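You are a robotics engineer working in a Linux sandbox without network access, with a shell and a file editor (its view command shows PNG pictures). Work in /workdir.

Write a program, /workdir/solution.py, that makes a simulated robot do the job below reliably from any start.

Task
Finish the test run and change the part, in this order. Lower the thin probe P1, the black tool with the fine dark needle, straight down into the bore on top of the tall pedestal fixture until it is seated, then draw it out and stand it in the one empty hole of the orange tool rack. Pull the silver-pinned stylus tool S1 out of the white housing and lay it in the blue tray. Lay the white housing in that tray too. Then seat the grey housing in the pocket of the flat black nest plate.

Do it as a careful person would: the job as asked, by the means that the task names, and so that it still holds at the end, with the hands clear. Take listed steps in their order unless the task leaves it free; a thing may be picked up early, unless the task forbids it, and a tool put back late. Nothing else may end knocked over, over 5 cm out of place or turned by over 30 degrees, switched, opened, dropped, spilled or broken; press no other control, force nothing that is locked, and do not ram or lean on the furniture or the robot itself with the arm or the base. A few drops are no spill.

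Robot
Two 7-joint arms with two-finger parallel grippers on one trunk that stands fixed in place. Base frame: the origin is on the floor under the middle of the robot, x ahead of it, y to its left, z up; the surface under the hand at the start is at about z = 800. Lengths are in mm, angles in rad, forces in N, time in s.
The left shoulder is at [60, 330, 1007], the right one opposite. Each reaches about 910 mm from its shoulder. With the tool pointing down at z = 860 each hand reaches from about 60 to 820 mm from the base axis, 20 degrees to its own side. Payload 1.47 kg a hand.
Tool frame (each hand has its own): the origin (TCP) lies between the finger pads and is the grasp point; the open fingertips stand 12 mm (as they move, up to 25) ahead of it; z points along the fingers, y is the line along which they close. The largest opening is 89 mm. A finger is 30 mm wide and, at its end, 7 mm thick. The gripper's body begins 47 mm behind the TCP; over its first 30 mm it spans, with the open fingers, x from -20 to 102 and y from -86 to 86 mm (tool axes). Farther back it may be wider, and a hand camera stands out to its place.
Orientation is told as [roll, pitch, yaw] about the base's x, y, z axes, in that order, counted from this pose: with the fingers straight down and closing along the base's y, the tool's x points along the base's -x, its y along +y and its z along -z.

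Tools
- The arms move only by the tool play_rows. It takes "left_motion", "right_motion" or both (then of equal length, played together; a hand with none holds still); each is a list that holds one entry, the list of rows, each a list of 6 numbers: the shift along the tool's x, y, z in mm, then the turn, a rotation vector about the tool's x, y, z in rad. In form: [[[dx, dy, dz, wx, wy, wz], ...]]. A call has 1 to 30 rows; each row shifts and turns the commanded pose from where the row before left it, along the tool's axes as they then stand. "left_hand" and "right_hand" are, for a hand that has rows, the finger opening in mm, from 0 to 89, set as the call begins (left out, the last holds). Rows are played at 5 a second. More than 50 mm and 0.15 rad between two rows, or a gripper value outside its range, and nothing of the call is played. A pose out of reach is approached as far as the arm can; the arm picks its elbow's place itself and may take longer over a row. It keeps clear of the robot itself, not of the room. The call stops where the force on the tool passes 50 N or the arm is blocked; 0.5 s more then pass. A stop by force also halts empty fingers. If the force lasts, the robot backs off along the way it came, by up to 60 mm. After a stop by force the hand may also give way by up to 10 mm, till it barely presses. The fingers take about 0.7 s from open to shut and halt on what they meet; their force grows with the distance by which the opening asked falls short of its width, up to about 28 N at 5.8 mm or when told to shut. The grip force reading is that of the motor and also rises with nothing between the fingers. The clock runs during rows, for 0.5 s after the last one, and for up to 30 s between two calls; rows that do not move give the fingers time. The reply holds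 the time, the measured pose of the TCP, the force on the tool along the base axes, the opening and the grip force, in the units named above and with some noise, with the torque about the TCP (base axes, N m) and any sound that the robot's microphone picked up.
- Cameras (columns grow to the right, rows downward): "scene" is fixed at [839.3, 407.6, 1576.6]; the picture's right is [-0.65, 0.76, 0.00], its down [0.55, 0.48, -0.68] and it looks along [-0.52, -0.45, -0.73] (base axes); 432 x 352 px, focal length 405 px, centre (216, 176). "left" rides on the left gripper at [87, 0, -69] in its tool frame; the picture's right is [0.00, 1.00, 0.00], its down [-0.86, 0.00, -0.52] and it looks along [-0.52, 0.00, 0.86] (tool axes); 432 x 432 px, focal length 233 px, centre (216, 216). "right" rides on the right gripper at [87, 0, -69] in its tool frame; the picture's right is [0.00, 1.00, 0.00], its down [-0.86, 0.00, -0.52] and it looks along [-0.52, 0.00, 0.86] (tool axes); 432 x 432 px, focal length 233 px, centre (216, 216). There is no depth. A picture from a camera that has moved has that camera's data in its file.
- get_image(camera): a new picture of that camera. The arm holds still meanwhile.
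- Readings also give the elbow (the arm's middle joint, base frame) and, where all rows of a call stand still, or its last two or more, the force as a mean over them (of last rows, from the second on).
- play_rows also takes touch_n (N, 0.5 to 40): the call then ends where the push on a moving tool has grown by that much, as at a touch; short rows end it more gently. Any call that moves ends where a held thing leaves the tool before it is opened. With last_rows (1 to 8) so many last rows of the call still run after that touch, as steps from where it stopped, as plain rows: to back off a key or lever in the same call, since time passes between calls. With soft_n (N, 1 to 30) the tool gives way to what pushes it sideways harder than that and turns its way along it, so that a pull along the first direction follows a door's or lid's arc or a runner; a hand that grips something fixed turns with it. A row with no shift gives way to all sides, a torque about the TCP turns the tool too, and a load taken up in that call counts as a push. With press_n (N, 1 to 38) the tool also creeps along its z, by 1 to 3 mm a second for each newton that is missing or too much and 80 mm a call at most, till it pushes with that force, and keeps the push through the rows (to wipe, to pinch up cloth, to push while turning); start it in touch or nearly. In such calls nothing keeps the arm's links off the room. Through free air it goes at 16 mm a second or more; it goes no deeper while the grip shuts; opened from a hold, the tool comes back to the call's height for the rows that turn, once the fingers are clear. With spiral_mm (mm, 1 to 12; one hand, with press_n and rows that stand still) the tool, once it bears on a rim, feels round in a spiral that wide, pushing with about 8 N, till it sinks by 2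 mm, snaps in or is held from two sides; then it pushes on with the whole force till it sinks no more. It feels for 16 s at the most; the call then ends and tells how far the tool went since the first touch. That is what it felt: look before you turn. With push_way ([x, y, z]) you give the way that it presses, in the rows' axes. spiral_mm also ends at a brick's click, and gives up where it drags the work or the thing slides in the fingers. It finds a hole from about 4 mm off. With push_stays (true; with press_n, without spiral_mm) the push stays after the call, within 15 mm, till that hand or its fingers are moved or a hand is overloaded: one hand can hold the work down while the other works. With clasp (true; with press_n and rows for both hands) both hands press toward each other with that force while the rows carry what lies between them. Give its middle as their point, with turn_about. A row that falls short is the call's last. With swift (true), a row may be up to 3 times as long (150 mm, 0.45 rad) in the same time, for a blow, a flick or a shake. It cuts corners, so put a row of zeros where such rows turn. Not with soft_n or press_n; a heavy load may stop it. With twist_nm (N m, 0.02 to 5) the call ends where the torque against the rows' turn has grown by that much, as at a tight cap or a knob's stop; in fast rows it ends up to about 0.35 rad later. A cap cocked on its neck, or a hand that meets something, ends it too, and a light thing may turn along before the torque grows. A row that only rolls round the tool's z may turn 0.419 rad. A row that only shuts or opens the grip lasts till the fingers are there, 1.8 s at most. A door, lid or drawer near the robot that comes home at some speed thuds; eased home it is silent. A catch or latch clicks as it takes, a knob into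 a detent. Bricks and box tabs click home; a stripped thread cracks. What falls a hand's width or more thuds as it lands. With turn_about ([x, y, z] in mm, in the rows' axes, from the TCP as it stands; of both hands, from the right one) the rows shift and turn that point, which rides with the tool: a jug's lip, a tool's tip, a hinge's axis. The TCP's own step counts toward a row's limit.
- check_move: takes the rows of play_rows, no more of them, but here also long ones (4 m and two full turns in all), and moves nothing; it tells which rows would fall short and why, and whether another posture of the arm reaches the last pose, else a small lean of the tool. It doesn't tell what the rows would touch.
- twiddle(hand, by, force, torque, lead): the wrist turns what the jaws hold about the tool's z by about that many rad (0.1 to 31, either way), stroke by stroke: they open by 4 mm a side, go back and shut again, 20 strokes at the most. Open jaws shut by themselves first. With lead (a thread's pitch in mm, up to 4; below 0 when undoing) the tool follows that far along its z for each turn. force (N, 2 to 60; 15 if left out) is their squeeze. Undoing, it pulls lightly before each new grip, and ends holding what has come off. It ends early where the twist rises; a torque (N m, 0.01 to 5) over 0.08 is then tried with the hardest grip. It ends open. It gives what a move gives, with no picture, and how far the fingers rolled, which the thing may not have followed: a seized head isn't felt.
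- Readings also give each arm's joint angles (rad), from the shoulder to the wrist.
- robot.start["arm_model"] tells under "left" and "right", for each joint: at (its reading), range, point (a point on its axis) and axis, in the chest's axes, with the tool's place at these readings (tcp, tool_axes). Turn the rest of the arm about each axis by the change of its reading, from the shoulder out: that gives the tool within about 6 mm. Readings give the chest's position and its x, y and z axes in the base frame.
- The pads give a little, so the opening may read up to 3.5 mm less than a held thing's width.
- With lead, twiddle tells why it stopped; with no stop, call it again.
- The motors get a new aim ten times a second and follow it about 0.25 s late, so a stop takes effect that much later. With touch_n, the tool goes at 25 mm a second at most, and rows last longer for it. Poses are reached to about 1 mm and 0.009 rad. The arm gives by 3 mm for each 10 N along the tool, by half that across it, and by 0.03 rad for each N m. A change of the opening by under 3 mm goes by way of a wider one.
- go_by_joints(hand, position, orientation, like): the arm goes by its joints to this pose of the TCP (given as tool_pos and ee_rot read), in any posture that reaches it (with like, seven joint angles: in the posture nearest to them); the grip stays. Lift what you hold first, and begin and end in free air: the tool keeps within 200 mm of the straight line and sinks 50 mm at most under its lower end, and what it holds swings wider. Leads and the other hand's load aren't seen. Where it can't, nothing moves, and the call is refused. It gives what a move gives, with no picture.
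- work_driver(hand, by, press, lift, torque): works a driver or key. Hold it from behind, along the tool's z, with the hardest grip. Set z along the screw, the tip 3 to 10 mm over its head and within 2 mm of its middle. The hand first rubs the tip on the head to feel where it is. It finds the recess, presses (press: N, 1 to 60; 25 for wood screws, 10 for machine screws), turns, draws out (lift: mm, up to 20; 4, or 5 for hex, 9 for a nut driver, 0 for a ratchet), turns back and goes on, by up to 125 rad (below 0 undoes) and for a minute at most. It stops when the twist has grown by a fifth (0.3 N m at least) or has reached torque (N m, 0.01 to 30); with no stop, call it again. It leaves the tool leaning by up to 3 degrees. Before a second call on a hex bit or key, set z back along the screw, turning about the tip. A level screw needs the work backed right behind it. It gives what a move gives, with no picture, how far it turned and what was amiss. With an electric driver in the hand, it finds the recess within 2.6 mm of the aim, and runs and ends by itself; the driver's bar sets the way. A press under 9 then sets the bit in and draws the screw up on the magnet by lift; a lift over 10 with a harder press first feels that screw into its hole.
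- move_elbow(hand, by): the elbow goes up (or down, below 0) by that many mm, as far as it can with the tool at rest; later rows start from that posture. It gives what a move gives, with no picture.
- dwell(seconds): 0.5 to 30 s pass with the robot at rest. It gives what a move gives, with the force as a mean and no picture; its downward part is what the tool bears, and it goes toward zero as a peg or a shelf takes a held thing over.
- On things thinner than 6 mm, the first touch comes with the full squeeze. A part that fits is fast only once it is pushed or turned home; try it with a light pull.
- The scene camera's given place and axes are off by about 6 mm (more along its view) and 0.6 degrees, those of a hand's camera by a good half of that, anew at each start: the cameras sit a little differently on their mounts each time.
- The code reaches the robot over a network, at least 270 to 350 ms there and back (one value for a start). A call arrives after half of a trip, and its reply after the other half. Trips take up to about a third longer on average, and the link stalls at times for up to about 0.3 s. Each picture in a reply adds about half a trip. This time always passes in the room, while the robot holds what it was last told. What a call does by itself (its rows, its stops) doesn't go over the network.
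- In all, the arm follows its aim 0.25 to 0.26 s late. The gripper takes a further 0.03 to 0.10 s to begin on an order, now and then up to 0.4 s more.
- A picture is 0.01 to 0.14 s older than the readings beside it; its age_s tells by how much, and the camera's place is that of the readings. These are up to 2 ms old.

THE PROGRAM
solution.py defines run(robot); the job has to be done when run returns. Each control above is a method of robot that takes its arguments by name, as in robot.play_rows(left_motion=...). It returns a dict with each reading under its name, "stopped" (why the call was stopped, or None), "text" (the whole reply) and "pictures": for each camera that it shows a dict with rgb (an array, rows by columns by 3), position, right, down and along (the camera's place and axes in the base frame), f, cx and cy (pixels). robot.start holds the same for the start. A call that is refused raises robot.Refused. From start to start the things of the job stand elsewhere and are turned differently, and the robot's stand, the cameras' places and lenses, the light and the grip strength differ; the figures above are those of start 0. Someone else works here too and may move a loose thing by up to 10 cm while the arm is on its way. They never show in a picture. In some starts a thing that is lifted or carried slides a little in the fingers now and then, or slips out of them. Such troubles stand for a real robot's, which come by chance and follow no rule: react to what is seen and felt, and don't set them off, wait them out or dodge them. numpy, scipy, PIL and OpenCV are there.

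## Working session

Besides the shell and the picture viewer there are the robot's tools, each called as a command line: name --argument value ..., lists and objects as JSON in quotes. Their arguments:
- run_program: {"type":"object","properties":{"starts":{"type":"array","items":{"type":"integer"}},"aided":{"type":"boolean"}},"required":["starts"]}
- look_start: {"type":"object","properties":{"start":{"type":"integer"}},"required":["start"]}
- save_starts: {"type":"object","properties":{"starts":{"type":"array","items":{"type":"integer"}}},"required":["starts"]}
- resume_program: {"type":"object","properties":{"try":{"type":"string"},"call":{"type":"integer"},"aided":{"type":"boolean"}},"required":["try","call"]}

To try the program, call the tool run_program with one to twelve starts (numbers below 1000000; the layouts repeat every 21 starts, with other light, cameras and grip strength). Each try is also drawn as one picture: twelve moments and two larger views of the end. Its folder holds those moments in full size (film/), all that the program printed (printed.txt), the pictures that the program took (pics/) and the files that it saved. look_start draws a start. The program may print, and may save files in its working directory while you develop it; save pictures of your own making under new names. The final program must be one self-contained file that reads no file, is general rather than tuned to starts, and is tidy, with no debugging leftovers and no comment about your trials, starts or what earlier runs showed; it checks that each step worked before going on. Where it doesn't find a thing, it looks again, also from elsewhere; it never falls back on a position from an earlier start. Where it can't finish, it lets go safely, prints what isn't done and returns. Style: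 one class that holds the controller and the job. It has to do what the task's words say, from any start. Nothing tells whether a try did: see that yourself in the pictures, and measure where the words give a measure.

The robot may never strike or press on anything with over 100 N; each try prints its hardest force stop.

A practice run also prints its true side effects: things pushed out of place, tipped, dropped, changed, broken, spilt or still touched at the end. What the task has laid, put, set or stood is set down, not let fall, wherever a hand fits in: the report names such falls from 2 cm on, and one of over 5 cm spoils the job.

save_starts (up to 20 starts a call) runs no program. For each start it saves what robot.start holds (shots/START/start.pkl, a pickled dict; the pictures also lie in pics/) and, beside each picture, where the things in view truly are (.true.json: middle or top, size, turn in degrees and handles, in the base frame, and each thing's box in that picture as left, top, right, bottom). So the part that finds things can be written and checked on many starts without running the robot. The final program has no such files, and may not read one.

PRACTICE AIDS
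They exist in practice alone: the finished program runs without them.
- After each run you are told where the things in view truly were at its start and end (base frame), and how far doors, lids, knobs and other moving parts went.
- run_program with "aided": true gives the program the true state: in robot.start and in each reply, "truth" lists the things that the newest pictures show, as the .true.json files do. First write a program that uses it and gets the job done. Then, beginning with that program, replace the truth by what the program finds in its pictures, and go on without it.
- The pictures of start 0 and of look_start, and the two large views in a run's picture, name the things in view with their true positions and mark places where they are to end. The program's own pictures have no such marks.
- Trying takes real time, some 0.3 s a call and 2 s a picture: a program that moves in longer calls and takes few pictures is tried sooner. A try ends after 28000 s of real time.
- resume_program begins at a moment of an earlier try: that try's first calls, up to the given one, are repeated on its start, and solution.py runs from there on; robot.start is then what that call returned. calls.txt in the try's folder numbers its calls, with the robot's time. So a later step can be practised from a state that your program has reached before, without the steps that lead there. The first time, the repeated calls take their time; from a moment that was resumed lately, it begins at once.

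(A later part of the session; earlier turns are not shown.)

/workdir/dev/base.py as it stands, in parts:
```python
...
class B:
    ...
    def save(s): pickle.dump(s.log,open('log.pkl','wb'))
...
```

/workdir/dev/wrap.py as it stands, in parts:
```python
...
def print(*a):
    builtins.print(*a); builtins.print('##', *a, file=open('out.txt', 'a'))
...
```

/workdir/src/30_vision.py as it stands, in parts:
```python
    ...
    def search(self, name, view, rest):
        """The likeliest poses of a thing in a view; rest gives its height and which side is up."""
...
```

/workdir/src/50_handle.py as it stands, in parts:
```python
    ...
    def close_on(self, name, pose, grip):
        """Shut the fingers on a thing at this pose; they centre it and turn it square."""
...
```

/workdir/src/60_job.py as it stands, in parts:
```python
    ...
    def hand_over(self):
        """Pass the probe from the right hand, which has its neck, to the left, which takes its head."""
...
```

```bash
cd /workdir && cat src/60_job.py
```

```text
    def turn_over(self, name):
        """Roll a housing over its long side on a clear spot, in two quarter turns."""
        first, second = self.housing_grips(["right"], (55, -35), [90])
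        on_side = shift(z=20) @ turn("x", 90) @ shift(z=-HOUSING_TOP / 2)
        poses = [inv(first.grasp), on_side @ inv(first.grasp),
                 on_side @ shift(z=HOUSING_TOP) @ turn("x", 180) @ inv(second.grasp), inv(second.grasp)]
        hand = self.fetch(name, self.any_grips(name))
        spot = self.clear_spot(lambda spot: 0.3 * norm(spot[:3, 3] - self.shoulder["right"]))
        places = [spot @ turn("z", yaw) for yaw in range(0, 360, 15)]
        self.put(hand, [place for place in places
                        if all(self.can_reach("right", place @ pose, name, first.opening) for pose in poses)])
        if not self.pick(name, [first]):
            raise RuntimeError(f"the {name} cannot be turned over")
        place = self.tool("right") @ self.held["right"].grasp
        place[2, 3] = TABLE
        self.move_by("right", (0, 0, 20), 5)
        self.set_down("right", place @ poses[1])
        self.line("right", place @ poses[2], 1.5)
        self.settle("right", place @ poses[2])
        self.close_on(name, place @ poses[2] @ second.grasp, second)
        self.move_by("right", (0, 0, 20), 5)
        self.set_down("right", place @ poses[3])
        self.things[name] = shift(*place[:3, 3]) @ turn("z", heading(place[:3, 0]))

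    def face_up(self, name):
        """Turn a housing over if it has fallen on its face, so that its hole does not show."""
        view = self.overlook(self.where(name)[:3, 3], 200)
        if self.confirm(name, view) and not standing(self.where("stylus")):
            holes = [apply(self.things[name] @ turn("z", end), HOUSING_HOLE) for end in (0, 180)]
            if max(self.spot(view, hole, "dark", 0, 2, 4)[0] for hole in holes) < 0.7:
                self.turn_over(name)

    # ---- The probe

    def hand_over(self):
        """Pass the probe from the right hand, which has its neck, to the left, which takes its head."""
        offer, grasp = turn("z", -70) @ turn("y", 125), self.held["right"].grasp
        giving = min((offer @ turn("z", face) @ inv(grasp) for face in (0, 180)), key=lambda pose: pose[2, 2])
        taking = offer @ turn("z", 180) @ inv(HEAD_GRIP.grasp)
        hands = np.vstack([apply(pose, fill(hand_parts(HALF_OPEN), 20))
                           for pose in (giving, taking, taking @ shift(z=-80))])
        spot = self.clear_spot(lambda spot: self.lift_needed(apply(spot, hands)))
        spot = shift(z=self.lift_needed(apply(spot, hands))) @ spot
        self.travel("right", spot @ giving)
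        self.travel("left", spot @ taking @ shift(z=-80), HALF_OPEN, company=True)
        goal = shift(*(self.tool("right") @ grasp)[:3, 3]) @ taking
        self.held["right"].makeshift = True
        try:
            self.line("left", goal @ shift(z=-32), 15)
            self.settle("left", goal @ shift(z=-32), 1.5)
            if self.line("left", goal @ shift(z=-2), 3, touch_n=4):
                self.settle("left", goal, 1)
            self.close_on("probe", goal @ HEAD_GRIP.grasp, HEAD_GRIP)
            del self.held["right"]
        finally:
            empty = "right" if "left" in self.held else "left"
            self.fingers(empty, HALF_OPEN)
            self.line(empty, self.tool(empty) @ shift(z=-70), 12)

    def take_standing_probe(self):
        if not self.held and standing(self.where("probe")):
            self.pick("probe", [HEAD_GRIP._replace(grasp=HEAD_GRIP.grasp @ turn("z", face), opening=opening)
                                for opening, face in product((HEAD_GRIP.opening, HEAD + 11), (0, 180))])

    def hold_probe(self):
        """Get the probe into the left hand, with its needle ahead of the fingers."""
        self.take_standing_probe()
        if "left" not in self.held:
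            self.fetch("probe", self.neck_grips(["right"], sides=[1], leans=[0]))
            self.hand_over()

    def sight_needle(self, fixture, mouth):
        """Measure the needle against a hole's mouth with both cameras. Gives the mouth's place."""
        views = [self.look("left"), self.look("right")]
        qualities, middles = zip(*[self.mouth(fixture, view, mouth, 6) for view in views])
        if min(qualities) < 0.5 or norm(middles[0] - middles[1]) > 4:
            raise RuntimeError(f"the {fixture}'s hole is not seen")
        views[1].pose = shift(*(middles[0] - middles[1])) @ views[1].pose
        load, tool = self.held["left"], self.tool("left")
        load.grasp = inv(tool) @ self.needle(views, tool @ load.grasp)
        return middles[0]

    def insert(self, fixture, facing, watching):
        """Lower the probe into a fixture's hole till it bears. The left camera faces one way and the
        right one watches from about a right angle to that. Gives the depth of the needle's tip."""
        def poised(height):
            upright = shift(*mouth) @ shift(z=height + PIN_TIP["probe"]) @ turn("z", facing + 90) @ turn("x", 180)
            return upright @ inv(self.held["left"].grasp)

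        self.hold_probe()
        mouth = self.hole(fixture)
        self.travel("left", poised(32))
        view = self.look("left")
        if not self.confirm(fixture, view) and self.mouth(fixture, view, mouth, 3)[0] < 0.7:
            self.find(fixture)
            mouth = self.hole(fixture)
            self.travel("left", poised(32))
        mouth = self.hole(fixture)
        swing = watching - heading(mouth - self.shoulder["right"])
        roll = np.copysign(90, watching - facing) - swing
        self.travel("right", self.aim("right", mouth + (0, 0, 20), 185, 48, swing, roll, 15), 0, company=True)
        mouth = self.sight_needle(fixture, mouth)
        for _ in range(3):
            self.line("left", poised(11), 2.5, touch_n=3)
            mouth = self.sight_needle(fixture, mouth)
            tip = apply(self.held["left"].grasp, (0, 0, PIN_TIP["probe"]))
            if self.sink("left", poised(0), (4, 4), tip) and self.settle("left", poised(2.5), 0.6, tip):
                self.sink("left", poised(0), (4, 4, 7, 7, 7, 7, 7), tip)
            depth = mouth[2] - apply(self.tool("left"), tip)[2]
            if depth > 5:
                break
            self.move_by("left", (0, 0, 8), 2)
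        return depth

    def draw_out(self, depth):
        self.move_by("left", (0, 0, max(depth, 0) + 18), 3)

    # ---- The steps of the job

    def learn_bench(self):
        """Calibrate the hands' cameras at the pedestal, and find the things of the job."""
        views = self.survey()
        self.things = {}
        quality, pose = best((quality * self.mouth("pedestal", view, apply(pose, BORE), 8)[0], pose)
                             for quality, pose, view in self.candidates("pedestal", views))
        if quality > 0.4:
            self.things["pedestal"] = pose
        self.where("pedestal")
        for hand in reversed(HANDS):
            self.calibrate(hand, [view for view in views if view.hand == hand])
        if not (self.find_nest(views) or self.find_nest(self.survey(90, 300))):
            raise RuntimeError("the white housing with the stylus in it is not found")
        for name in ("rack", "tray", "key fixture", "grey housing", "probe"):
            for quality, pose, view in self.candidates(name, views)[:1]:
                if quality > SURE_MATCH:
                    self.note(name, pose, view)
            if name != "key fixture":
                self.where(name)

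    def test_run(self):
        """Seat the probe in the bore and draw it out. A grip that has slid is renewed while it stands there."""
        self.clicked = False
        depth = self.insert("pedestal", facing=15, watching=95)
        seated = 20 < depth < 39 and (self.clicked or depth > 31)
        if seated:
            self.read(self.robot.dwell(seconds=1))
        if seated and apart(self.held["left"].grasp, HEAD_GRIP.grasp) > 4:
            self.release("left")
            self.settle("left", self.things["probe"] @ inv(HEAD_GRIP.grasp))
            self.close_on("probe", self.things["probe"], HEAD_GRIP)
        with suppress(RuntimeError, InterruptedError):
            self.draw_out(depth)
        if not seated:
            raise RuntimeError("the probe did not go home in the bore")

    def rack_probe(self):
        """Stand the probe in the empty hole. If it has slid in by itself, it is set anew where a grip fits."""
        self.take_standing_probe()
        if not self.held and standing(self.where("probe")) and self.lies_within("probe", "rack", (85, 30)):
            return
        along = heading(self.where("rack")[:3, 0]) % 180
        depth = self.insert("rack", facing=along + 45, watching=along - 45)
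        if not 24 < depth < 40:
            self.draw_out(depth)
            raise RuntimeError("the probe did not go into the rack's hole")
        self.release("left")
        self.fingers("left", HEAD_GRIP.opening)
        self.move_by("left", (0, 0, 55), 8)
        if not any(self.stands_in("probe", "rack", self.look(hand)) for hand in HANDS):
            self.lost["probe"] = self.things.pop("probe")
            raise RuntimeError("the probe is not seen standing in the rack")

    def lies_within(self, name, holder, half_size):
        corners = apply(inv(self.where(holder)) @ self.where(name), np.vstack(SHAPES[name]))
        return (np.abs(corners[:, :2]) < half_size).all()

    def seen_in_tray(self, name):
        view = self.overlook(self.where(name)[:3, 3], 200)
        for thing in (name, "tray"):
            if not self.confirm(thing, view):
                self.find(thing)
        return self.lies_within(name, "tray", (82, 32))

    def lay_stylus(self):
        if not self.held and standing(self.where("stylus")):
            self.pick("stylus", self.cone_grips("stylus", [(50, -6, 11)]))
        hand = self.fetch("stylus", self.neck_grips(["right"]))
        self.put(hand, [turn("z", end) @ shift(-64, 0, TRAY_FLOOR + HEAD / 2 + dip / 4) @ turn("y", 90 + dip)
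                        @ turn("z", face) for dip in ([15] if self.held[hand].squeeze else [0])
                        for end, face in product((0, 180), repeat=2)], "tray")
        if not self.seen_in_tray("stylus"):
            raise RuntimeError("the stylus does not lie in the tray")

    def lay_white_housing(self):
        grips = self.housing_grips(["right"], (8, 16, 25))
        if not (self.held or self.pick("white housing", grips)) and self.seen_in_tray("white housing"):
            return
        hand = self.fetch("white housing", grips)
        free_end = -np.sign((inv(self.where("tray")) @ self.where("stylus"))[0, 3])
        self.put(hand, [shift(37 * free_end, 0, TRAY_FLOOR) @ turn("z", yaw) for yaw in (0, 180)], "tray")
        if not self.seen_in_tray("white housing"):
            raise RuntimeError("the white housing does not lie in the tray")

    def keep_stylus(self):
        """Lay the stylus again if the white housing has pushed it out of the tray."""
        if self.held or not self.seen_in_tray("stylus"):
            self.lay_stylus()

    def press_home(self):
        """Press the grey housing with the shut fingers' edge, and slide it till its height says it is down."""
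        def fingers_on(name):
            return self.touch_pose("right", np.append(self.things[name][:2, 3], level))

        def seated():
            return abs(lowest(hand_parts(0), self.tool("right")) - level) < 0.45

        level = TABLE + POCKET_FLOOR + HOUSING_DECK
        self.hover("right", fingers_on("nest"), "grey housing", 0)
        if not self.lies_within("grey housing", "nest", POCKET + 10):
            raise RuntimeError("the grey housing is not over the pocket")
        goal = fingers_on("grey housing")
        self.touch_down("right", goal, "grey housing")
        homeward = (self.things["nest"] - self.things["grey housing"])[:3, 3] * (1, 1, 0)
        sweeps = [length * self.things["nest"][:3, axis] for axis in (1, 0, 1, 0) for length in (5, -10, 5)]
        for way in [homeward] + sweeps:
            if not seated():
                self.slide("right", way)
        home = seated()
        self.move_by("right", (0, 0, 10), 3)
        self.line("right", self.raised("right", goal @ shift(x=-30)), 20)
        if not home:
            self.lost["grey housing"] = self.things.pop("grey housing")
            raise RuntimeError("the grey housing does not go down into the pocket")

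    def seat_grey_housing(self):
        pockets = [shift(z=POCKET_FLOOR) @ turn("z", yaw) for yaw in (0, 180)]
        grips = [grip for pocket, grip in product(pockets, self.housing_grips(["right"], (8, 16, 25)))
                 if self.stretch("right", self.where("nest") @ pocket @ inv(grip.grasp)) < 622]
        self.put(self.fetch("grey housing", grips), pockets, "nest")
        self.press_home()
        if not self.confirm("grey housing", self.look("right")):
            self.find("grey housing")
        if not self.lies_within("grey housing", "nest", POCKET + 8):
            raise RuntimeError("the grey housing is not in the pocket")

    def attempt(self, title, step):
        """Try a step again and again; every third time it begins afresh, with empty hands."""
        for count in range(ATTEMPTS):
            try:
                for hand, load in list(self.held.items()):
                    if load.makeshift or (count and count % 3 == 0):
                        self.put_aside(hand)
                for name in sorted(set(self.lost) - set(PIN_TIP)):
                    self.find(name)
                    if name in HOUSINGS:
                        self.face_up(name)
                step()
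                return True
            except Exception as trouble:
                print(f"While {title}: {trouble}")
        return False

    def run(self):
        steps = [("finding the things on the bench", self.learn_bench),
                 ("seating probe P1 in the pedestal's bore", self.test_run),
                 ("standing P1 in the rack", self.rack_probe),
                 ("laying stylus S1 in the tray", self.lay_stylus),
                 ("laying the white housing in the tray", self.lay_white_housing),
                 ("making sure that S1 still lies in the tray", self.keep_stylus),
                 ("seating the grey housing in the nest plate", self.seat_grey_housing)]
        while steps and self.attempt(*steps[0]):
            del steps[0]
        for hand in HANDS:
            with suppress(Exception):
                if hand in self.held:
                    self.put_aside(hand)
            with suppress(Exception):
                self.park(hand)
        print("Not done: " + "; ".join(title for title, _ in steps) if steps else "The job is done.")


def run(robot):
    Job(robot).run()
```

```bash
cd /workdir && ls runs | tail -8; cat dev/l.sh; cat dev/ctx.sh; cat dev/wrap.py; cat dev/resume.py; ls runs/046*/ | head -20
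```

```text
044_start234
044_start235
044_start236
044_start237
044_start238
044_start239
045_start239
046_start239
#!/bin/sh
sed -n "/${2:-test_run}/,/${3:-rack_probe}/p" /workdir/runs/$1/out.txt | grep -v "settle -> True\|^##\|test_run()\|insert(ped\|confirm(nest\|pick -> \|put(" | sed 's/^ *//; s/ 800.0|/|/g; s/ F \[[^]]*\]//' | cut -c1-150
#!/bin/sh
# context before each trouble other than a slip
grep -v "settle -> True\|test_run()\|insert(ped\|rack_probe()\|insert(rack\|^##" /workdir/runs/$1/out.txt | grep -B${2:-6} -A${3:-2} -P "^ *! (?!.*slipped)" | sed 's/^ *//' | cut -c1-175


# ---------------- development wrapper ----------------
import builtins, pickle, time, traceback
np.set_printoptions(suppress=True, precision=2, linewidth=200)
def print(*a):
    builtins.print(*a); builtins.print('##', *a, file=open('out.txt', 'a'))
def _f(v):
    if isinstance(v, np.ndarray) and v.shape == (4, 4):
        return '<%.1f %.1f %.1f|x%.1f z%.0f t%.1f>' % (*v[:3, 3], heading(v[:3, 0]), heading(v[:3, 2]), np.degrees(np.arccos(np.clip(-v[2, 2], -1, 1))))
    if isinstance(v, np.ndarray): return str(v.round(1))
    if isinstance(v, SimpleNamespace): return 'view%d' % getattr(v, 'n', -1)
    if isinstance(v, (float, np.floating)): return '%.2f' % v
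    if isinstance(v, (list, tuple)): return '[' + ' '.join(_f(x) for x in v[:5 if isinstance(v, tuple) else 2]) + ']'
    return str(v)[:60]
_seen = {}; _TRACK = {'thin probe tool': 'probe', 'stylus tool': 'stylus', 'reader housing': 'x'}
_depth = [0]; _views = []
def _log(*a): builtins.print(' ' * _depth[0], *a, file=open('out.txt', 'a'))
def _wrap(name, enter):
    f = getattr(Job, name)
    def g(self, *a, **k):
        head = '%s(%s)' % (name, ' '.join(_f(x) for x in a if not (isinstance(x, list) and x and isinstance(x[0], (Grip, np.ndarray)))))
        if enter: _log('%.0f' % self.state['time'], head)
        _depth[0] += 1
        try: r = f(self, *a, **k)
        except Exception as e:
            _depth[0] -= 1
            if not getattr(e, 'told', 0): _log('!', name, str(e)[:150], 'w', self.state['right_width'], self.state['left_width'])
            e.told = 1
            raise
        _depth[0] -= 1
        extra = ''
        if name == 'calibrate': head = 'calibrate ' + a[0]; extra = '%s zoom %.3f' % (_f(self.mount_error[a[0]][:3, 3]), self.zoom[a[0]])
        if name == 'insert': extra = 'click %s' % self.clicked
        if name == 'move_by':
            if 'press_n' not in k: return r
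            extra = 'low %.2f' % lowest(hand_parts(0), self.tool(a[0]))
        if name == 'sink':
            pt = a[3] if len(a) > 3 else (0, 0, 0); head = 'sink'; extra = 'err %s F %s low %.2f' % (_f(apply(self.tool(a[0]), pt) - apply(a[1], pt)), self.state[a[0] + '_contact_force'], lowest(self.hand_and_load(a[0]), self.tool(a[0])))
        if name in ('line', 'settle'):
            head = name
            if r and (name == 'line' and apart(self.tool(a[0]), a[1]) < 5): return r
            extra = 'err %s %.1f F %s' % (_f((self.tool(a[0]) - a[1])[:3, 3]), askew(self.tool(a[0]), a[1]), self.state[a[0] + '_contact_force'])
        if name in ('glide', 'swing') and r: return r
        if name == 'close_on': h = a[2].hand; extra = 'w %s f %s G %s' % (self.state[h + '_width'], self.state[h + '_finger_force'], _f(self.held[h].grasp)); head = 'close_on(%s %s %s)' % (a[0], h, _f(self.tool(h)))
        if name == 'sight_needle': extra = 'G ' + _f(self.held['left'].grasp) + ' tip ' + _f(apply(self.tool('left') @ self.held['left'].grasp, (0, 0, 55)) - r)
        if name in ('confirm', 'stands_in'): extra = _f(self._q) + ' ' + _f(self.things.get(a[0]))
        if not enter or r is not None: _log('%.0f' % self.state['time'], head if not enter else name, '->', _f(r), extra)
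        return r
    setattr(Job, name, g)
for _n in 'drag_clear find pick put put_aside hand_over insert learn_bench test_run rack_probe lay_stylus lay_white_housing seat_grey_housing press_home survey'.split(): _wrap(_n, True)
for _n in 'confirm stands_in candidates close_on sight_needle calibrate line move_by sink settle glide swing'.split(): _wrap(_n, False)
_look, _fit = Job.look, Job.fit
def look(self, hand):
    box_ = {}; robot = self.robot
    self.robot = SimpleNamespace(get_image=lambda camera: box_.setdefault('r', robot.get_image(camera=camera)))
    try: v = _look(self, hand)
    finally: self.robot = robot
    v.n = len(_views); self._q = 0.0
    for t in box_['r'].get('truth') or []:
        c = np.array(t.get('centre', (0, 0, 0)), float)
        k = t['name'] + str(t.get('size'))[:0]
        if k in _TRACK and not any(norm(c - o) < 3 for o in _seen.setdefault(k, [])) and not self.held:
            _seen[k].append(c)
            if self.state['time'] > 100: _log('   TRUE', k, c, [b for a, b in t.items() if a not in ('box', 'size', 'handles', 'name', 'centre')])
    _views.append(dict(hand=hand, rgb=box_['r']['pictures'][hand]['rgb'], pose=v.pose, f=v.focal, tool=self.tool(hand), parts=self.hand_and_load(hand), things=dict(self.things), shapes=dict(self.shapes), holes=dict(self.holes),
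                       held={h: dict(vars(l)) for h, l in self.held.items()}, time=self.state['time'], truth=box_['r'].get('truth')))
    return v
def fit(self, *a, **k):
    r = _fit(self, *a, **k); self._q = max(self._q, r[0]); return r
Job.look, Job.fit = look, fit
def run(robot):
    t = time.time(); c = time.process_time()
    try: Job(robot).run()
    except Exception: print(traceback.format_exc())
    finally: pickle.dump(_views, open('views.pkl', 'wb')); _log('real %.0f cpu %.0f views %d' % (time.time() - t, time.process_time() - c, len(_views)))

_run0 = run
def run(robot):
    for h in HANDS:
        robot.start.setdefault('pictures', {})[h] = robot.get_image(camera=h)['pictures'][h]
    _run0(robot)
calls.txt
film
film.png
out.txt
pics
printed.txt
solution.py
views.pkl
```

```bash
cd /workdir && for r in 043_start216 044_start239 046_start239; do echo "=== $r"; grep -B14 -A3 -m1 "needle is not seen" runs/$r/out.txt | grep -v "settle -> True" | sed 's/^ *//' | cut -c1-190; done; echo; echo normal; grep -h -A6 "hand_over()" runs/044_start23[0-3]/out.txt | grep close_on | sed 's/^ *//' | cut -c1-190
```

```text
=== 043_start216
227 line -> False err [0.1 0.2 1.9] 0.1 F [-0.1, 0.4, -0.4]
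227 sink -> False err [0.2 0.  6.4] F [-0.1, 0.4, -0.4] low 791.26
230 pick(probe)
239 confirm(probe view21) -> True 0.85 <502.4 -10.1 810.0|x109.5 z110 t90.0>
243 confirm(probe view22) -> True 0.82 <502.2 -9.9 810.0|x108.7 z109 t90.0>
253 sink -> True err [ 0.6 -0.4  1.6] F [0.2, 0.4, -0.3] low 803.56
257 close_on(probe right <493.2 17.1 826.9|x108.7 z-116 t0.2>) -> None w 12.8 f 27.8 G <-28.4 0.0 17.0|x0.0 z0 t89.9>
259 pick -> right 
259 hand_over()
284 close_on(probe left <540.5 -77.9 859.0|x11.1 z-84 t54.5>) -> None w 19.1 f 27.4 G <-3.9 0.0 19.9|x90.0 z0 t168.6>
304 confirm(pedestal view23) -> True 0.76 <646.5 90.8 800.0|x90.0 z0 t180.0>
! sight_needle the probe's needle is not seen w 0.0 18.8
## While seating probe P1 in the pedestal's bore: the probe's needle is not seen
310 test_run()
310 insert(pedestal)
=== 044_start239
246 put(right)
263 line -> False err [0.  0.4 6.6] 0.0 F [0.7, -0.9, 0.5]
263 sink -> False err [-0.7  0.5 -2.1] F [0.7, -0.9, 0.5] low 799.78
266 pick(probe)
273 confirm(probe view23) -> True 0.89 <538.4 -39.6 810.0|x87.0 z87 t90.0>
282 sink -> True err [ 0.4 -0.9  3.2] F [0.4, -0.2, 0.4] low 805.16
289 close_on(probe right <540.0 -11.4 827.5|x86.7 z-157 t0.3>) -> None w 13.1 f 27.8 G <-28.2 0.0 17.6|x0.0 z-0 t89.9>
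291 pick -> right 
291 hand_over()
309 line -> False err [0.2 6.9 1.4] 0.6 F [-1.2, 0.7, -1.0]
310 close_on(probe left <539.3 -10.2 860.5|x11.5 z-84 t54.4>) -> None w 19.5 f 28.3 G <-4.7 0.0 28.0|x90.0 z0 t168.9>
330 confirm(pedestal view24) -> True 0.71 <647.0 141.9 800.0|x89.7 z0 t180.0>
! sight_needle the probe's needle is not seen w 0.0 17.5
## While seating probe P1 in the pedestal's bore: the probe's needle is not seen
336 test_run()
336 insert(pedestal)
=== 046_start239
647 line -> False err [-0.2 -0.2  5.1] 0.1 F [-0.5, 0.0, 1.2]
647 sink -> False err [-0.2 -0.4  5.9] F [-0.5, 0.0, 1.2] low 800.19
651 pick(probe)
TRUE thin probe tool [538. -11. 810.] [-180.0, 90, [800.0, 820.0]]
658 confirm(probe view18) -> True 0.83 <538.7 -34.0 810.0|x90.8 z91 t90.0>
667 sink -> True err [0.  0.3 2.3] F [0.2, -0.1, -0.4] low 804.28
670 close_on(probe right <538.7 -5.5 827.3|x91.0 z1 t0.1>) -> None w 13.3 f 27.9 G <-28.5 0.0 17.3|x-179.9 z0 t90.0>
671 pick -> right 
671 hand_over()
694 close_on(probe left <539.7 -17.7 858.9|x11.5 z-83 t54.5>) -> None w 21.2 f 28.2 G <-4.1 0.0 20.1|x90.0 z0 t169.1>
714 confirm(pedestal view19) -> True 0.72 <647.1 141.7 800.0|x89.8 z0 t180.0>
! sight_needle the probe's needle is not seen w 0.0 17.5
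## While seating probe P1 in the pedestal's bore: the probe's needle is not seen
720 test_run()
720 insert(pedestal)

normal
230 close_on(probe left <519.4 14.5 880.8|x10.1 z-84 t56.1>) -> None w 20.1 f 27.4 G <-0.7 0.0 17.3|x90.0 z-0 t168.1>
168 close_on(probe left <538.4 -85.1 865.3|x10.1 z-85 t55.9>) -> None w 19.9 f 28.1 G <0.1 0.0 17.7|x90.0 z0 t167.9>
176 close_on(probe left <538.6 14.3 875.6|x9.9 z-85 t56.0>) -> None w 19.9 f 27.9 G <0.1 0.0 17.3|x90.0 z-0 t167.8>
176 close_on(probe left <538.4 54.4 865.4|x9.7 z-85 t56.0>) -> None w 20.1 f 23.8 G <0.7 0.0 16.9|x90.0 z-0 t167.7>
```

```bash
cd /workdir && head -3 runs/044_start239/calls.txt; awk '{print}' runs/044_start239/calls.txt | grep -n -E " (29[0-9]|30[0-9]|31[0-5])\.[0-9]" | cut -c1-200; ls runs/044_start239/film; sed -n '/test_run/,/ 336 /p' runs/044_start239/out.txt | head -70 | grep -v "settle -> True" | cut -c1-170
```

```text
1 3.1 s go_by_joints
2 4.3 s play_rows
3 6.9 s go_by_joints
165:165 290.8 s play_rows
166:166 291.3 s check_move
167:167 297.1 s play_rows
168:168 298.3 s play_rows
169:169 299.7 s play_rows
170:170 302.0 s go_by_joints
171:171 304.2 s play_rows
172:172 305.8 s play_rows
173:173 308.7 s play_rows
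174:174 310.1 s play_rows
175:175 311.7 s play_rows
176:176 313.8 s play_rows
177:177 314.8 s play_rows
00_0s.png
01_51s.png
02_87s.png
03_152s.png
04_215s.png
05_332s.png
06_455s.png
07_665s.png
08_784s.png
09_968s.png
10_1136s.png
11_1352s.png
 115 test_run()
  115 insert(pedestal)
   115 pick(probe)
    136 confirm(probe view17) -> True 0.92 <602.9 45.7 810.0|x102.7 z106 t90.0>
    146 sink -> True err [ 0.7 -0.2  1. ] F [-0.1, -0.3, 0.0] low 802.95
    152 close_on(probe right <595.3 72.4 827.5|x105.5 z-164 t0.3>) -> None w 13.0 f 28.3 G <-27.8 0.0 17.5|x179.8 z-0 t90.0>
   154 pick -> right 
   154 hand_over()
    175 close_on(probe left <537.2 -25.5 864.2|x10.1 z-84 t56.2>) -> None w 20.9 f 27.9 G <-0.2 0.0 17.7|x90.0 z-0 t168.1>
   ! glide the probe slipped out of the fingers w 56.0 0.3
## While seating probe P1 in the pedestal's bore: the probe slipped out of the fingers
 193 test_run()
  193 insert(pedestal)
   193 find(probe)
    201 stands_in(probe pedestal view18) -> False 0.42 None
    201 confirm(pedestal view18) -> True 0.76 <645.9 143.0 800.0|x89.7 z0 t180.0>
    205 stands_in(probe pedestal view19) -> False 0.48 None
    205 confirm(pedestal view19) -> True 0.76 <646.3 142.6 800.0|x89.8 z0 t180.0>
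    209 candidates(probe [view20]) -> [[0.75 <716.9 112.9 810.0|x92.5 z90 t90.0> view20]] 
    216 candidates(probe [view21]) -> [[0.76 <717.6 113.1 810.0|x92.8 z93 t90.0> view21]] 
   216 pick(probe)
   216 pick(probe)
    231 confirm(probe view22) -> True 0.74 <717.3 114.0 810.0|x92.2 z92 t90.0>
    241 sink -> True err [0.7 0.4 0.4] F [0.5, -0.8, 0.1] low 802.41
    244 close_on(probe right <710.4 130.1 837.1|x104.5 z69 t38.9>) -> None w 13.7 f 28.2 G <-29.3 0.0 13.3|x-179.5 z0 t125.1>
   246 pick -> right 
   246 put_aside(right)
    246 put(right)
       263 line -> False err [0.  0.4 6.6] 0.0 F [0.7, -0.9, 0.5]
     263 sink -> False err [-0.7  0.5 -2.1] F [0.7, -0.9, 0.5] low 799.78
   266 pick(probe)
    273 confirm(probe view23) -> True 0.89 <538.4 -39.6 810.0|x87.0 z87 t90.0>
    282 sink -> True err [ 0.4 -0.9  3.2] F [0.4, -0.2, 0.4] low 805.16
    289 close_on(probe right <540.0 -11.4 827.5|x86.7 z-157 t0.3>) -> None w 13.1 f 27.8 G <-28.2 0.0 17.6|x0.0 z-0 t89.9>
   291 pick -> right 
   291 hand_over()
    309 line -> False err [0.2 6.9 1.4] 0.6 F [-1.2, 0.7, -1.0]
    310 close_on(probe left <539.3 -10.2 860.5|x11.5 z-84 t54.4>) -> None w 19.5 f 28.3 G <-4.7 0.0 28.0|x90.0 z0 t168.9>
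   330 confirm(pedestal view24) -> True 0.71 <647.0 141.9 800.0|x89.7 z0 t180.0>
   ! sight_needle the probe's needle is not seen w 0.0 17.5
## While seating probe P1 in the pedestal's bore: the probe's needle is not seen
 336 test_run()
 372 test_run()
  372 insert(pedestal)
   372 pick(probe)
    384 confirm(probe view30) -> False 0.00 <526.4 -34.2 810.0|x45.0 z45 t90.0>
    388 confirm(probe view31) -> False 0.00 <526.4 -34.2 810.0|x45.0 z45 t90.0>
    388 find(probe)
     394 candidates(probe [view32]) -> [[0.85 <508.6 -73.2 810.0|x-80.2 z-80 t90.0> view32]] 
     399 candidates(probe [view33]) -> [[0.83 <507.5 -74.2 810.0|x-80.0 z-80 t90.0> view33]] 
     399 confirm(tray view33) -> True 0.94 <399.6 -128.6 800.0|x90.2 z0 t180.0>
    409 confirm(probe view34) -> True 0.88 <507.4 -74.2 810.0|x-80.2 z-80 t90.0>
    418 sink -> True err [-0.4 -0.5  1.3] F [0.1, -0.1, -0.9] low 803.28
    425 close_on(probe right <512.2 -101.9 826.8|x-80.3 z-80 t0.2>) -> None w 13.2 f 27.9 G <-28.2 0.0 16.7|x-180.0 z-0 t90.2>
   426 pick -> right 
   426 hand_over()
    444 close_on(probe left <538.7 -26.0 863.8|x10.5 z-84 t55.8>) -> None w 20.2 f 28.3 G <0.2 0.0 17.8|x90.0 z0 t168.2>
   ! glide the probe slipped out of the fingers w 56.1 0.0
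## While seating probe P1 in the pedestal's bore: the probe slipped out of the fingers
 457 test_run()
  457 insert(pedestal)
```

```bash
cd /workdir && cat > solution.py <<'EOF'
import numpy as np
from PIL import Image
def run(robot):
    for k, v in robot.start.items():
        if k.startswith(('left', 'right')): print(k, v)
    print(robot.start['text'][:300])
    ims = []
    for c in ('left', 'right', 'scene'):
        r = robot.get_image(camera=c)
        im = r['pictures'][c]['rgb']; ims.append(np.pad(im, ((0, 432 - im.shape[0]), (0, 0), (0, 0))))
        for t in r.get('truth') or []:
            if 'probe' in t['name']: print(t)
    Image.fromarray(np.hstack(ims)).resize((1944, 648), Image.LANCZOS).save('three.png')
EOF
```

```text
(no output)
```

resume_program --try "044_start239" --call 173 --aided true

```text
start 239: the program ran to its end; ended at 310 s after 3 calls; force stops 0; side effects: probe is still touched; picture: runs/047_start239/film.png
truly, at the start (base frame, mm): thin probe tool middle [597.0, 67.0, 810.0], turned -164.0 degrees; pedestal fixture bore top [647.0, 141.0, 850.0], turned -90.0 degrees; left tool rack hole top [400.0, 304.0, 804.0], turned -90.0 degrees; stylus tool middle [689.0, -44.0, 843.0], turned -84.0 degrees; blue parts tray top [400.0, -130.0, 803.0], turned -90.0 degrees; reader housing middle [684.0, -28.0, 814.0], turned -90.0 degrees; reader housing middle [421.0, 61.0, 807.0], turned -154.0 degrees; nest plate pocket top [684.0, -28.0, 807.0], turned -90.0 degrees; parts tray middle [400.0, -130.0, 807.0], turned -90.0 degrees; stylus tool middle [400.0, 196.0, 838.0], turned -90.0 degrees; thick probe tool middle [400.0, 249.0, 837.0], turned -90.0 degrees; tool rack middle [400.0, 250.0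, 820.0], turned -90.0 degrees; nest plate middle [684.0, -28.0, 805.0], turned -90.0 degrees; pedestal fixture middle [647.0, 141.0, 841.0], turned -90.0 degrees
truly, at the end (base frame, mm): thin probe tool middle [542.0, -46.0, 849.0], turned -21.0 degrees; pedestal fixture bore top [647.0, 142.0, 850.0], turned -90.0 degrees; left tool rack hole top [400.0, 304.0, 804.0], turned -90.0 degrees; stylus tool middle [689.0, -44.0, 843.0], turned -84.0 degrees; blue parts tray top [400.0, -130.0, 803.0], turned -90.0 degrees; reader housing middle [684.0, -28.0, 814.0], turned -90.0 degrees; reader housing middle [421.0, 61.0, 807.0], turned -154.0 degrees; nest plate pocket top [684.0, -28.0, 807.0], turned -90.0 degrees; nest plate middle [684.0, -28.0, 805.0], turned -90.0 degrees; parts tray middle [400.0, -130.0, 807.0], turned -90.0 degrees; pedestal fixture middle [647.0, 142.0, 841.0], turned -90.0 degrees; stylus tool middle [400.0, 196.0, 838.0], turned -90.0 degrees; thick probe tool middle [400.0, 249.0, 837.0], turned -90.0 degrees; tool rack middle [400.0, 250.0, 820.0], turned -90.0 degrees; rotary fixture middle [700.0, 334.0, 820.0], turned -90.0 degrees; key tool middle [700.0, 344.0, 850.0], turned -90.0 degrees
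left_tool_pos [538.6, -17.6, 866.3]
left_ee_rot [0.964, -0.117, -2.957]
left_contact_force [-0.2, 1.1, 0.0]
left_moment [0.08, 0.01, 0.03]
left_width 56.0
left_finger_force 0.4
left_joint angles [0.112, 0.408, 0.344, 2.058, 1.414, 0.688, -0.524]
left_elbow [217.5, 292.9, 1256.6]
right_tool_pos [552.6, -74.0, 852.9]
right_ee_rot [0.0, -0.618, 1.92]
right_contact_force [-0.2, -0.5, 0.3]
right_moment [0.04, -0.01, 0.01]
right_width 1.5
right_finger_force 23.4
right_joint angles [0.279, 0.466, -0.014, 1.829, 0.738, 1.045, 1.04]
right_elbow [231.9, -282.7, 1244.9]
left joints allow a turn about the tool's z of [2.443, -3.491]
time: 308.7
left_tool_pos: [538.6, -17.6, 866.3]
left_ee_rot: [0.964, -0.117, -2.957]
left_contact_force: [-0.2, 1.1, 0.0]
left_moment: [0.08, 0.01, 0.03]
left_width: 56.0
left_finger_force: 0.4
left_joint angles: [0.112, 0.408, 0.344, 2.058, 1.414, 0.688, -0.524]
left_elbow: [217.5, 292.9, 1256.6]

{'name': 'thin probe tool', 'centre': [542.0, -46.0, 849.0], 'size': [41.0, 20.0, 64.0], 'yaw': -21.0, 'tilt': 124, 'foot_top_z': [812.0, 886.0]}
{'name': 'thick probe tool', 'centre': [400.0, 249.0, 837.0], 'size': [41.0, 20.0, 67.0], 'yaw': -90.0, 'tilt': 1, 'foot_top_z': [803.0, 872.0]}
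{'name': 'thin probe tool', 'centre': [542.0, -46.0, 849.0], 'size': [41.0, 20.0, 64.0], 'yaw': -21.0, 'tilt': 124, 'foot_top_z': [812.0, 885.0]}
{'name': 'thick probe tool', 'centre': [400.0, 249.0, 837.0], 'size': [41.0, 20.0, 67.0], 'yaw': -90.0, 'tilt': 1, 'foot_top_z': [803.0, 872.0]}
{'name': 'thin probe tool', 'centre': [542.0, -46.0, 849.0], 'size': [41.0, 20.0, 64.0], 'yaw': -21.0, 'tilt': 124, 'foot_top_z': [812.0, 886.0]}
{'name': 'thick probe tool', 'centre': [400.0, 249.0, 837.0], 'size': [41.0, 20.0, 67.0], 'yaw': -90.0, 'tilt': 1, 'foot_top_z': [803.0, 872.0]}
```

View /workdir/runs/047_start239/three.png

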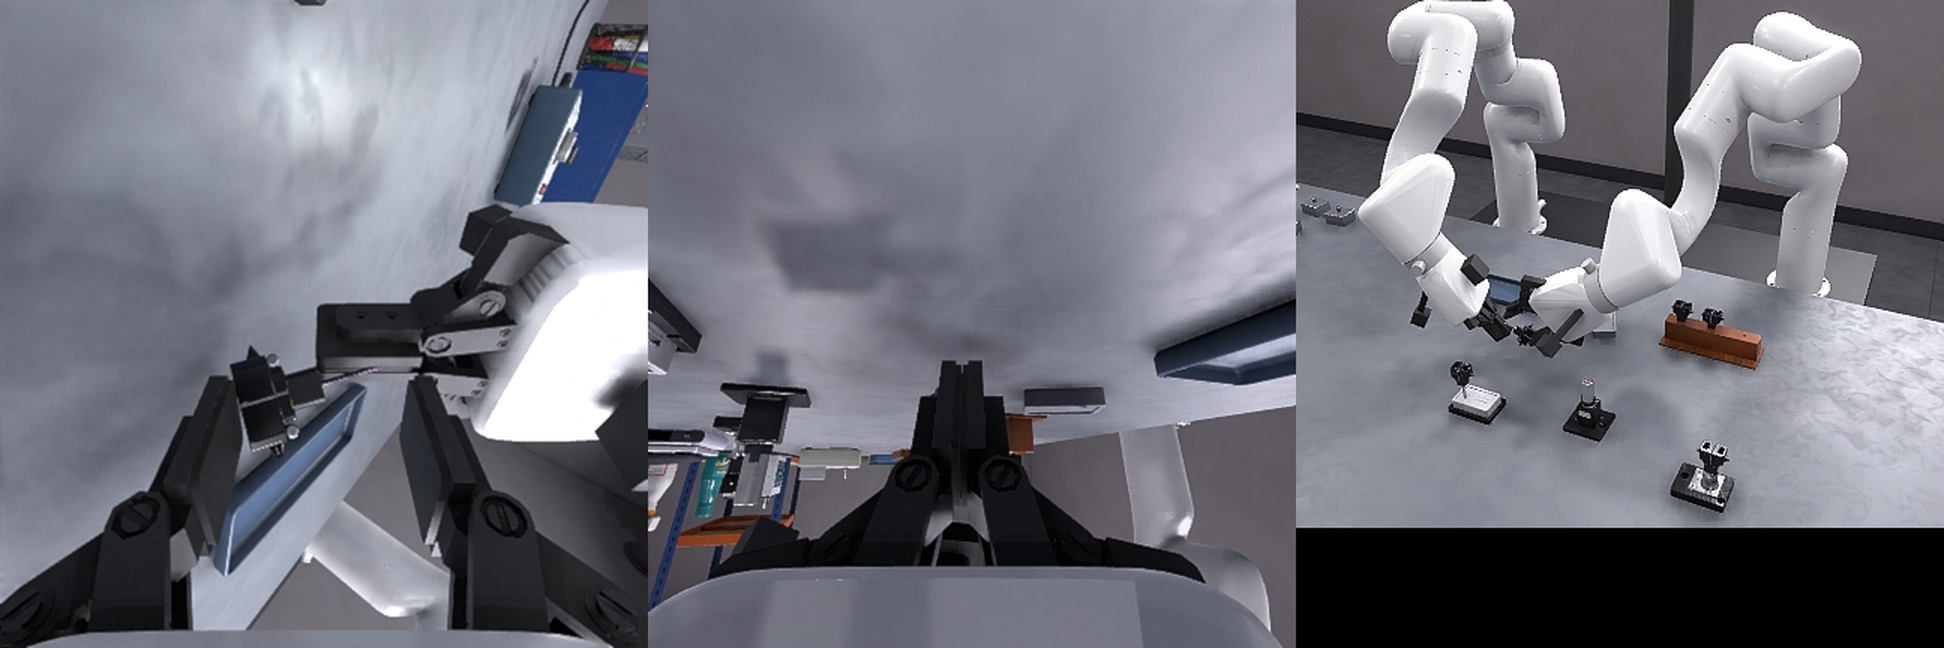

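resume_program --try "044_start239" --call 165 --aided true

```text
start 239: the program ran to its end; ended at 292 s after 3 calls; force stops 0; side effects: probe is still touched; picture: runs/048_start239/film.png
truly, at the start (base frame, mm): thin probe tool middle [597.0, 67.0, 810.0], turned -164.0 degrees; pedestal fixture bore top [647.0, 141.0, 850.0], turned -90.0 degrees; left tool rack hole top [400.0, 304.0, 804.0], turned -90.0 degrees; stylus tool middle [689.0, -44.0, 843.0], turned -84.0 degrees; blue parts tray top [400.0, -130.0, 803.0], turned -90.0 degrees; reader housing middle [684.0, -28.0, 814.0], turned -90.0 degrees; reader housing middle [421.0, 61.0, 807.0], turned -154.0 degrees; nest plate pocket top [684.0, -28.0, 807.0], turned -90.0 degrees; parts tray middle [400.0, -130.0, 807.0], turned -90.0 degrees; stylus tool middle [400.0, 196.0, 838.0], turned -90.0 degrees; thick probe tool middle [400.0, 249.0, 837.0], turned -90.0 degrees; tool rack middle [400.0, 250.0, 820.0], turned -90.0 degrees; nest plate middle [684.0, -28.0, 805.0], turned -90.0 degrees; pedestal fixture middle [647.0, 141.0, 841.0], turned -90.0 degrees
truly, at the end (base frame, mm): thin probe tool middle [539.0, -18.0, 821.0], turned 178.0 degrees; pedestal fixture bore top [647.0, 142.0, 850.0], turned -90.0 degrees; left tool rack hole top [400.0, 304.0, 804.0], turned -90.0 degrees; stylus tool middle [689.0, -44.0, 843.0], turned -84.0 degrees; blue parts tray top [400.0, -130.0, 803.0], turned -90.0 degrees; reader housing middle [684.0, -28.0, 814.0], turned -90.0 degrees; reader housing middle [421.0, 61.0, 807.0], turned -154.0 degrees; nest plate pocket top [684.0, -28.0, 807.0], turned -90.0 degrees; nest plate middle [684.0, -28.0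, 805.0], turned -90.0 degrees; parts tray middle [400.0, -130.0, 807.0], turned -90.0 degrees; pedestal fixture middle [647.0, 142.0, 841.0], turned -90.0 degrees; stylus tool middle [400.0, 196.0, 838.0], turned -90.0 degrees; thick probe tool middle [400.0, 249.0, 837.0], turned -90.0 degrees; tool rack middle [400.0, 250.0, 820.0], turned -90.0 degrees; rotary fixture middle [700.0, 334.0, 820.0], turned -90.0 degrees; key tool middle [700.0, 344.0, 850.0], turned -90.0 degrees
left_tool_pos [341.2, 429.4, 1079.0]
left_ee_rot [-0.001, 0.0, 3.14]
left_contact_force [-0.1, 0.7, 1.1]
left_moment [0.04, -0.01, 0.03]
left_width 88.0
left_finger_force 0.0
left_joint angles [-0.541, -0.621, 0.141, 2.265, 0.08, 1.492, -0.433]
left_elbow [-47.5, 256.9, 1275.6]
right_tool_pos [539.6, -11.7, 838.8]
right_ee_rot [-0.004, -0.002, -1.628]
right_contact_force [-0.3, 0.1, -0.8]
right_moment [-0.02, -0.01, 0.02]
right_width 13.1
right_finger_force 27.7
right_joint angles [0.415, 0.501, 0.197, 1.754, -0.119, 0.902, -0.852]
right_elbow [225.9, -247.7, 1238.9]
right joints allow a turn about the tool's z of [4.538, -2.618]
time: 290.8
left_tool_pos: [341.2, 429.4, 1079.0]
left_ee_rot: [-0.001, 0.0, 3.14]
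left_contact_force: [-0.1, 0.7, 1.1]
left_moment: [0.04, -0.01, 0.03]
left_width: 88.0
left_finger_force: 0.0
left_joint angles: [-0.541, -0.621, 0.141, 2.265, 0.08, 1.492, -0.433]
left_elbow: [-47.5, 256.9, 1275.6]
r
{'name': 'thin probe tool', 'centre': [539.0, -18.0, 821.0], 'size': [41.0, 20.0, 64.0], 'yaw': 178.0, 'tilt': 90, 'foot_top_z': [811.0, 831.0]}
{'name': 'thick probe tool', 'centre': [400.0, 249.0, 837.0], 'size': [41.0, 20.0, 67.0], 'yaw': -90.0, 'tilt': 1, 'foot_top_z': [803.0, 872.0]}
{'name': 'thin probe tool', 'centre': [539.0, -18.0, 821.0], 'size': [41.0, 20.0, 64.0], 'yaw': 178.0, 'tilt': 90, 'foot_top_z': [811.0, 831.0]}
{'name': 'thick probe tool', 'centre': [400.0, 249.0, 837.0], 'size': [41.0, 20.0, 67.0], 'yaw': -90.0, 'tilt': 1, 'foot_top_z': [803.0, 872.0]}
{'name': 'thin probe tool', 'centre': [539.0, -18.0, 821.0], 'size': [41.0, 20.0, 64.0], 'yaw': 178.0, 'tilt': 90, 'foot_top_z': [811.0, 831.0]}
{'name': 'thick probe tool', 'centre': [400.0, 249.0, 837.0], 'size': [41.0, 20.0, 67.0], 'yaw': -90.0, 'tilt': 1, 'foot_top_z': [803.0, 872.0]}
```

resume_program --try "044_start239" --call 167 --aided true

```text
start 239: the program ran to its end; ended at 299 s after 3 calls; force stops 0; side effects: probe is still touched; picture: runs/049_start239/film.png
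truly, at the start (base frame, mm): thin probe tool middle [597.0, 67.0, 810.0], turned -164.0 degrees; pedestal fixture bore top [647.0, 141.0, 850.0], turned -90.0 degrees; left tool rack hole top [400.0, 304.0, 804.0], turned -90.0 degrees; stylus tool middle [689.0, -44.0, 843.0], turned -84.0 degrees; blue parts tray top [400.0, -130.0, 803.0], turned -90.0 degrees; reader housing middle [684.0, -28.0, 814.0], turned -90.0 degrees; reader housing middle [421.0, 61.0, 807.0], turned -154.0 degrees; nest plate pocket top [684.0, -28.0, 807.0], turned -90.0 degrees; parts tray middle [400.0, -130.0, 807.0], turned -90.0 degrees; stylus tool middle [400.0, 196.0, 838.0], turned -90.0 degrees; thick probe tool middle [400.0, 249.0, 837.0], turned -90.0 degrees; tool rack middle [400.0, 250.0, 820.0], turned -90.0 degrees; nest plate middle [684.0, -28.0, 805.0], turned -90.0 degrees; pedestal fixture middle [647.0, 141.0, 841.0], turned -90.0 degrees
truly, at the end (base frame, mm): thin probe tool middle [546.0, -57.0, 843.0], turned 21.0 degrees; pedestal fixture bore top [647.0, 142.0, 850.0], turned -90.0 degrees; left tool rack hole top [400.0, 304.0, 804.0], turned -90.0 degrees; stylus tool middle [689.0, -44.0, 843.0], turned -84.0 degrees; blue parts tray top [400.0, -130.0, 803.0], turned -90.0 degrees; reader housing middle [684.0, -28.0, 814.0], turned -90.0 degrees; reader housing middle [421.0, 61.0, 807.0], turned -154.0 degrees; nest plate pocket top [684.0, -28.0, 807.0], turned -90.0 degrees; nest plate middle [684.0, -28.0, 805.0], turned -90.0 degrees; parts tray middle [400.0, -130.0, 807.0], turned -90.0 degrees; pedestal fixture middle [647.0, 142.0, 841.0], turned -90.0 degrees; thick probe tool middle [400.0, 249.0, 837.0], turned -90.0 degrees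; stylus tool middle [400.0, 196.0, 838.0], turned -90.0 degrees; tool rack middle [400.0, 250.0, 820.0], turned -90.0 degrees; key tool middle [700.0, 344.0, 850.0], turned -90.0 degrees; rotary fixture middle [700.0, 334.0, 820.0], turned -90.0 degrees
left_tool_pos [341.3, 429.5, 1079.0]
left_ee_rot [-0.001, 0.0, 3.14]
left_contact_force [-0.1, 0.8, 1.1]
left_moment [0.03, -0.01, 0.03]
left_width 88.0
left_finger_force 0.0
left_joint angles [-0.541, -0.621, 0.141, 2.265, 0.08, 1.492, -0.433]
left_elbow [-47.5, 256.9, 1275.6]
right_tool_pos [551.6, -71.3, 853.5]
right_ee_rot [-0.002, -0.616, 1.92]
right_contact_force [-0.2, 0.5, -0.6]
right_moment [-0.06, 0.0, 0.04]
right_width 13.1
right_finger_force 27.7
right_joint angles [0.286, 0.461, -0.014, 1.834, 0.74, 1.038, 1.045]
right_elbow [229.9, -282.7, 1245.9]
right joints allow a turn about the tool's z of [2.094, -5.236]
time: 297.1
left_tool_pos: [341.3, 429.5, 1079.0]
left_ee_rot: [-0.001, 0.0, 3.14]
left_contact_force: [-0.1, 0.8, 1.1]
left_moment: [0.03, -0.01, 0.03]
left_width: 88.0
left_finger_force: 0.0
left_joint angles: [-0.541, -0.621, 0.141, 2.265, 0.08, 1.492, -0.433]
left_elbow: [-47.5, 256.9, 1275.6]
r
{'name': 'thin probe tool', 'centre': [546.0, -57.0, 842.0], 'size': [41.0, 20.0, 64.0], 'yaw': 21.0, 'tilt': 55, 'foot_top_z': [816.0, 869.0]}
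{'name': 'thick probe tool', 'centre': [400.0, 249.0, 837.0], 'size': [41.0, 20.0, 67.0], 'yaw': -90.0, 'tilt': 1, 'foot_top_z': [803.0, 872.0]}
{'name': 'thin probe tool', 'centre': [546.0, -57.0, 843.0], 'size': [41.0, 20.0, 64.0], 'yaw': 21.0, 'tilt': 55, 'foot_top_z': [816.0, 869.0]}
{'name': 'thick probe tool', 'centre': [400.0, 249.0, 837.0], 'size': [41.0, 20.0, 67.0], 'yaw': -90.0, 'tilt': 1, 'foot_top_z': [803.0, 872.0]}
{'name': 'thin probe tool', 'centre': [546.0, -57.0, 843.0], 'size': [41.0, 20.0, 64.0], 'yaw': 21.0, 'tilt': 55, 'foot_top_z': [816.0, 869.0]}
{'name': 'thick probe tool', 'centre': [400.0, 249.0, 837.0], 'size': [41.0, 20.0, 67.0], 'yaw': -90.0, 'tilt': 1, 'foot_top_z': [803.0, 872.0]}
```

```bash
cd /workdir && python - <<'EOF'
import glob,re
rows=[]
for f in sorted(glob.glob('runs/04[1-46]*/out.txt')):
    L=[l.strip() for l in open(f)]
    for i,l in enumerate(L):
        if l.endswith('hand_over()'):
            c=[x for x in L[max(0,i-6):i] if 'close_on(probe right' in x]
            if not c: continue
            m=re.search(r'<([-\d.]+) ([-\d.]+) ([-\d.]+)\|x([-\d.]+)',c[-1])
            out=next(x for x in L[i+1:] if 'close_on' in x or x.startswith('!'))
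            kind='slip' if out.startswith('!') else ('needle' if re.search(r'G <-[345]',out) else 'ok')
            rows.append((float(m[4]),m[1],m[2],kind,f[5:-8], out[:50] if kind=='slip' else ''))
for r in sorted(rows):
    if r[3]!='ok' or 60<r[0]<130: print(*r)
print(len(rows))
EOF
```

```text
62.1 508.2 94.6 ok 043_start227 
74.3 545.2 -4.7 ok 043_start219 
83.0 503.5 17.6 ok 043_start226 
86.7 540.0 -11.4 needle 044_start239 
91.0 538.7 -5.5 needle 046_start239 
91.4 501.4 13.3 slip 043_start227 ! glide the probe slipped out of the fingers w 0.0
92.0 521.5 -12.2 ok 044_start236 
93.0 540.4 -12.2 ok 041_start113 
94.2 540.9 52.9 ok 044_start239 
97.2 489.7 31.0 ok 043_start216 
103.2 626.7 69.8 ok 042_start211 
104.9 649.7 -24.3 ok 041_start112 
105.4 594.7 -27.7 ok 043_start221 
105.5 595.3 72.4 ok 044_start239 
105.5 639.7 70.6 ok 042_start212 
105.6 595.7 -27.2 ok 044_start238 
105.7 595.0 -27.4 ok 043_start222 
105.7 595.2 21.8 ok 041_start101 
105.7 595.4 -27.3 ok 044_start230 
105.7 595.5 72.2 ok 042_start204 
105.9 595.0 -27.8 ok 041_start201 
105.9 595.4 73.1 ok 043_start225 
105.9 595.5 22.2 slip 043_start216 ! glide the probe slipped out of the fingers w 0.1
105.9 596.5 71.5 ok 042_start207 
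105.9 640.6 70.9 ok 044_start233 
105.9 645.8 -27.6 slip 044_start236 ! glide the probe slipped out of the fingers w 0.2
105.9 646.3 23.2 ok 044_start234 
106.0 595.0 71.9 ok 044_start228 
106.0 595.1 22.4 slip 043_start227 ! glide the probe slipped out of the fingers w 0.1
106.0 595.4 -27.8 ok 041_start109 
106.0 595.6 21.8 ok 044_start231 
106.0 595.6 21.9 ok 043_start219 
106.0 595.8 -27.5 ok 043_start217 
106.0 596.1 -27.8 ok 042_start209 
106.0 645.7 22.8 ok 044_start232 
106.1 595.3 22.1 ok 042_start210 
106.1 644.6 -28.0 ok 042_start208 
106.1 645.3 -28.0 ok 044_start229 
106.2 595.4 -27.3 ok 042_start205 
106.2 595.5 -26.9 ok 042_start214 
106.2 595.6 -27.8 ok 041_start200 
106.2 595.7 71.8 ok 043_start223 
106.2 644.8 -28.2 slip 042_start215 ! glide the probe slipped out of the fingers w 0.0
106.3 596.0 22.3 ok 042_start206 
106.4 594.5 -27.5 ok 043_start226 
106.4 595.0 72.3 ok 041_start202 
106.4 595.4 22.0 ok 043_start220 
106.4 595.6 -27.2 ok 044_start235 
106.5 595.0 22.2 ok 044_start237 
106.5 595.2 -27.7 ok 041_start203 
106.5 595.2 71.9 ok 041_start113 
106.5 644.5 21.6 ok 042_start213 
106.7 595.4 72.2 ok 043_start218 
108.7 493.2 17.1 needle 043_start216 
116.6 510.3 -24.1 ok 042_start215 
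129.9 532.7 -18.4 ok 043_start224 
63
```

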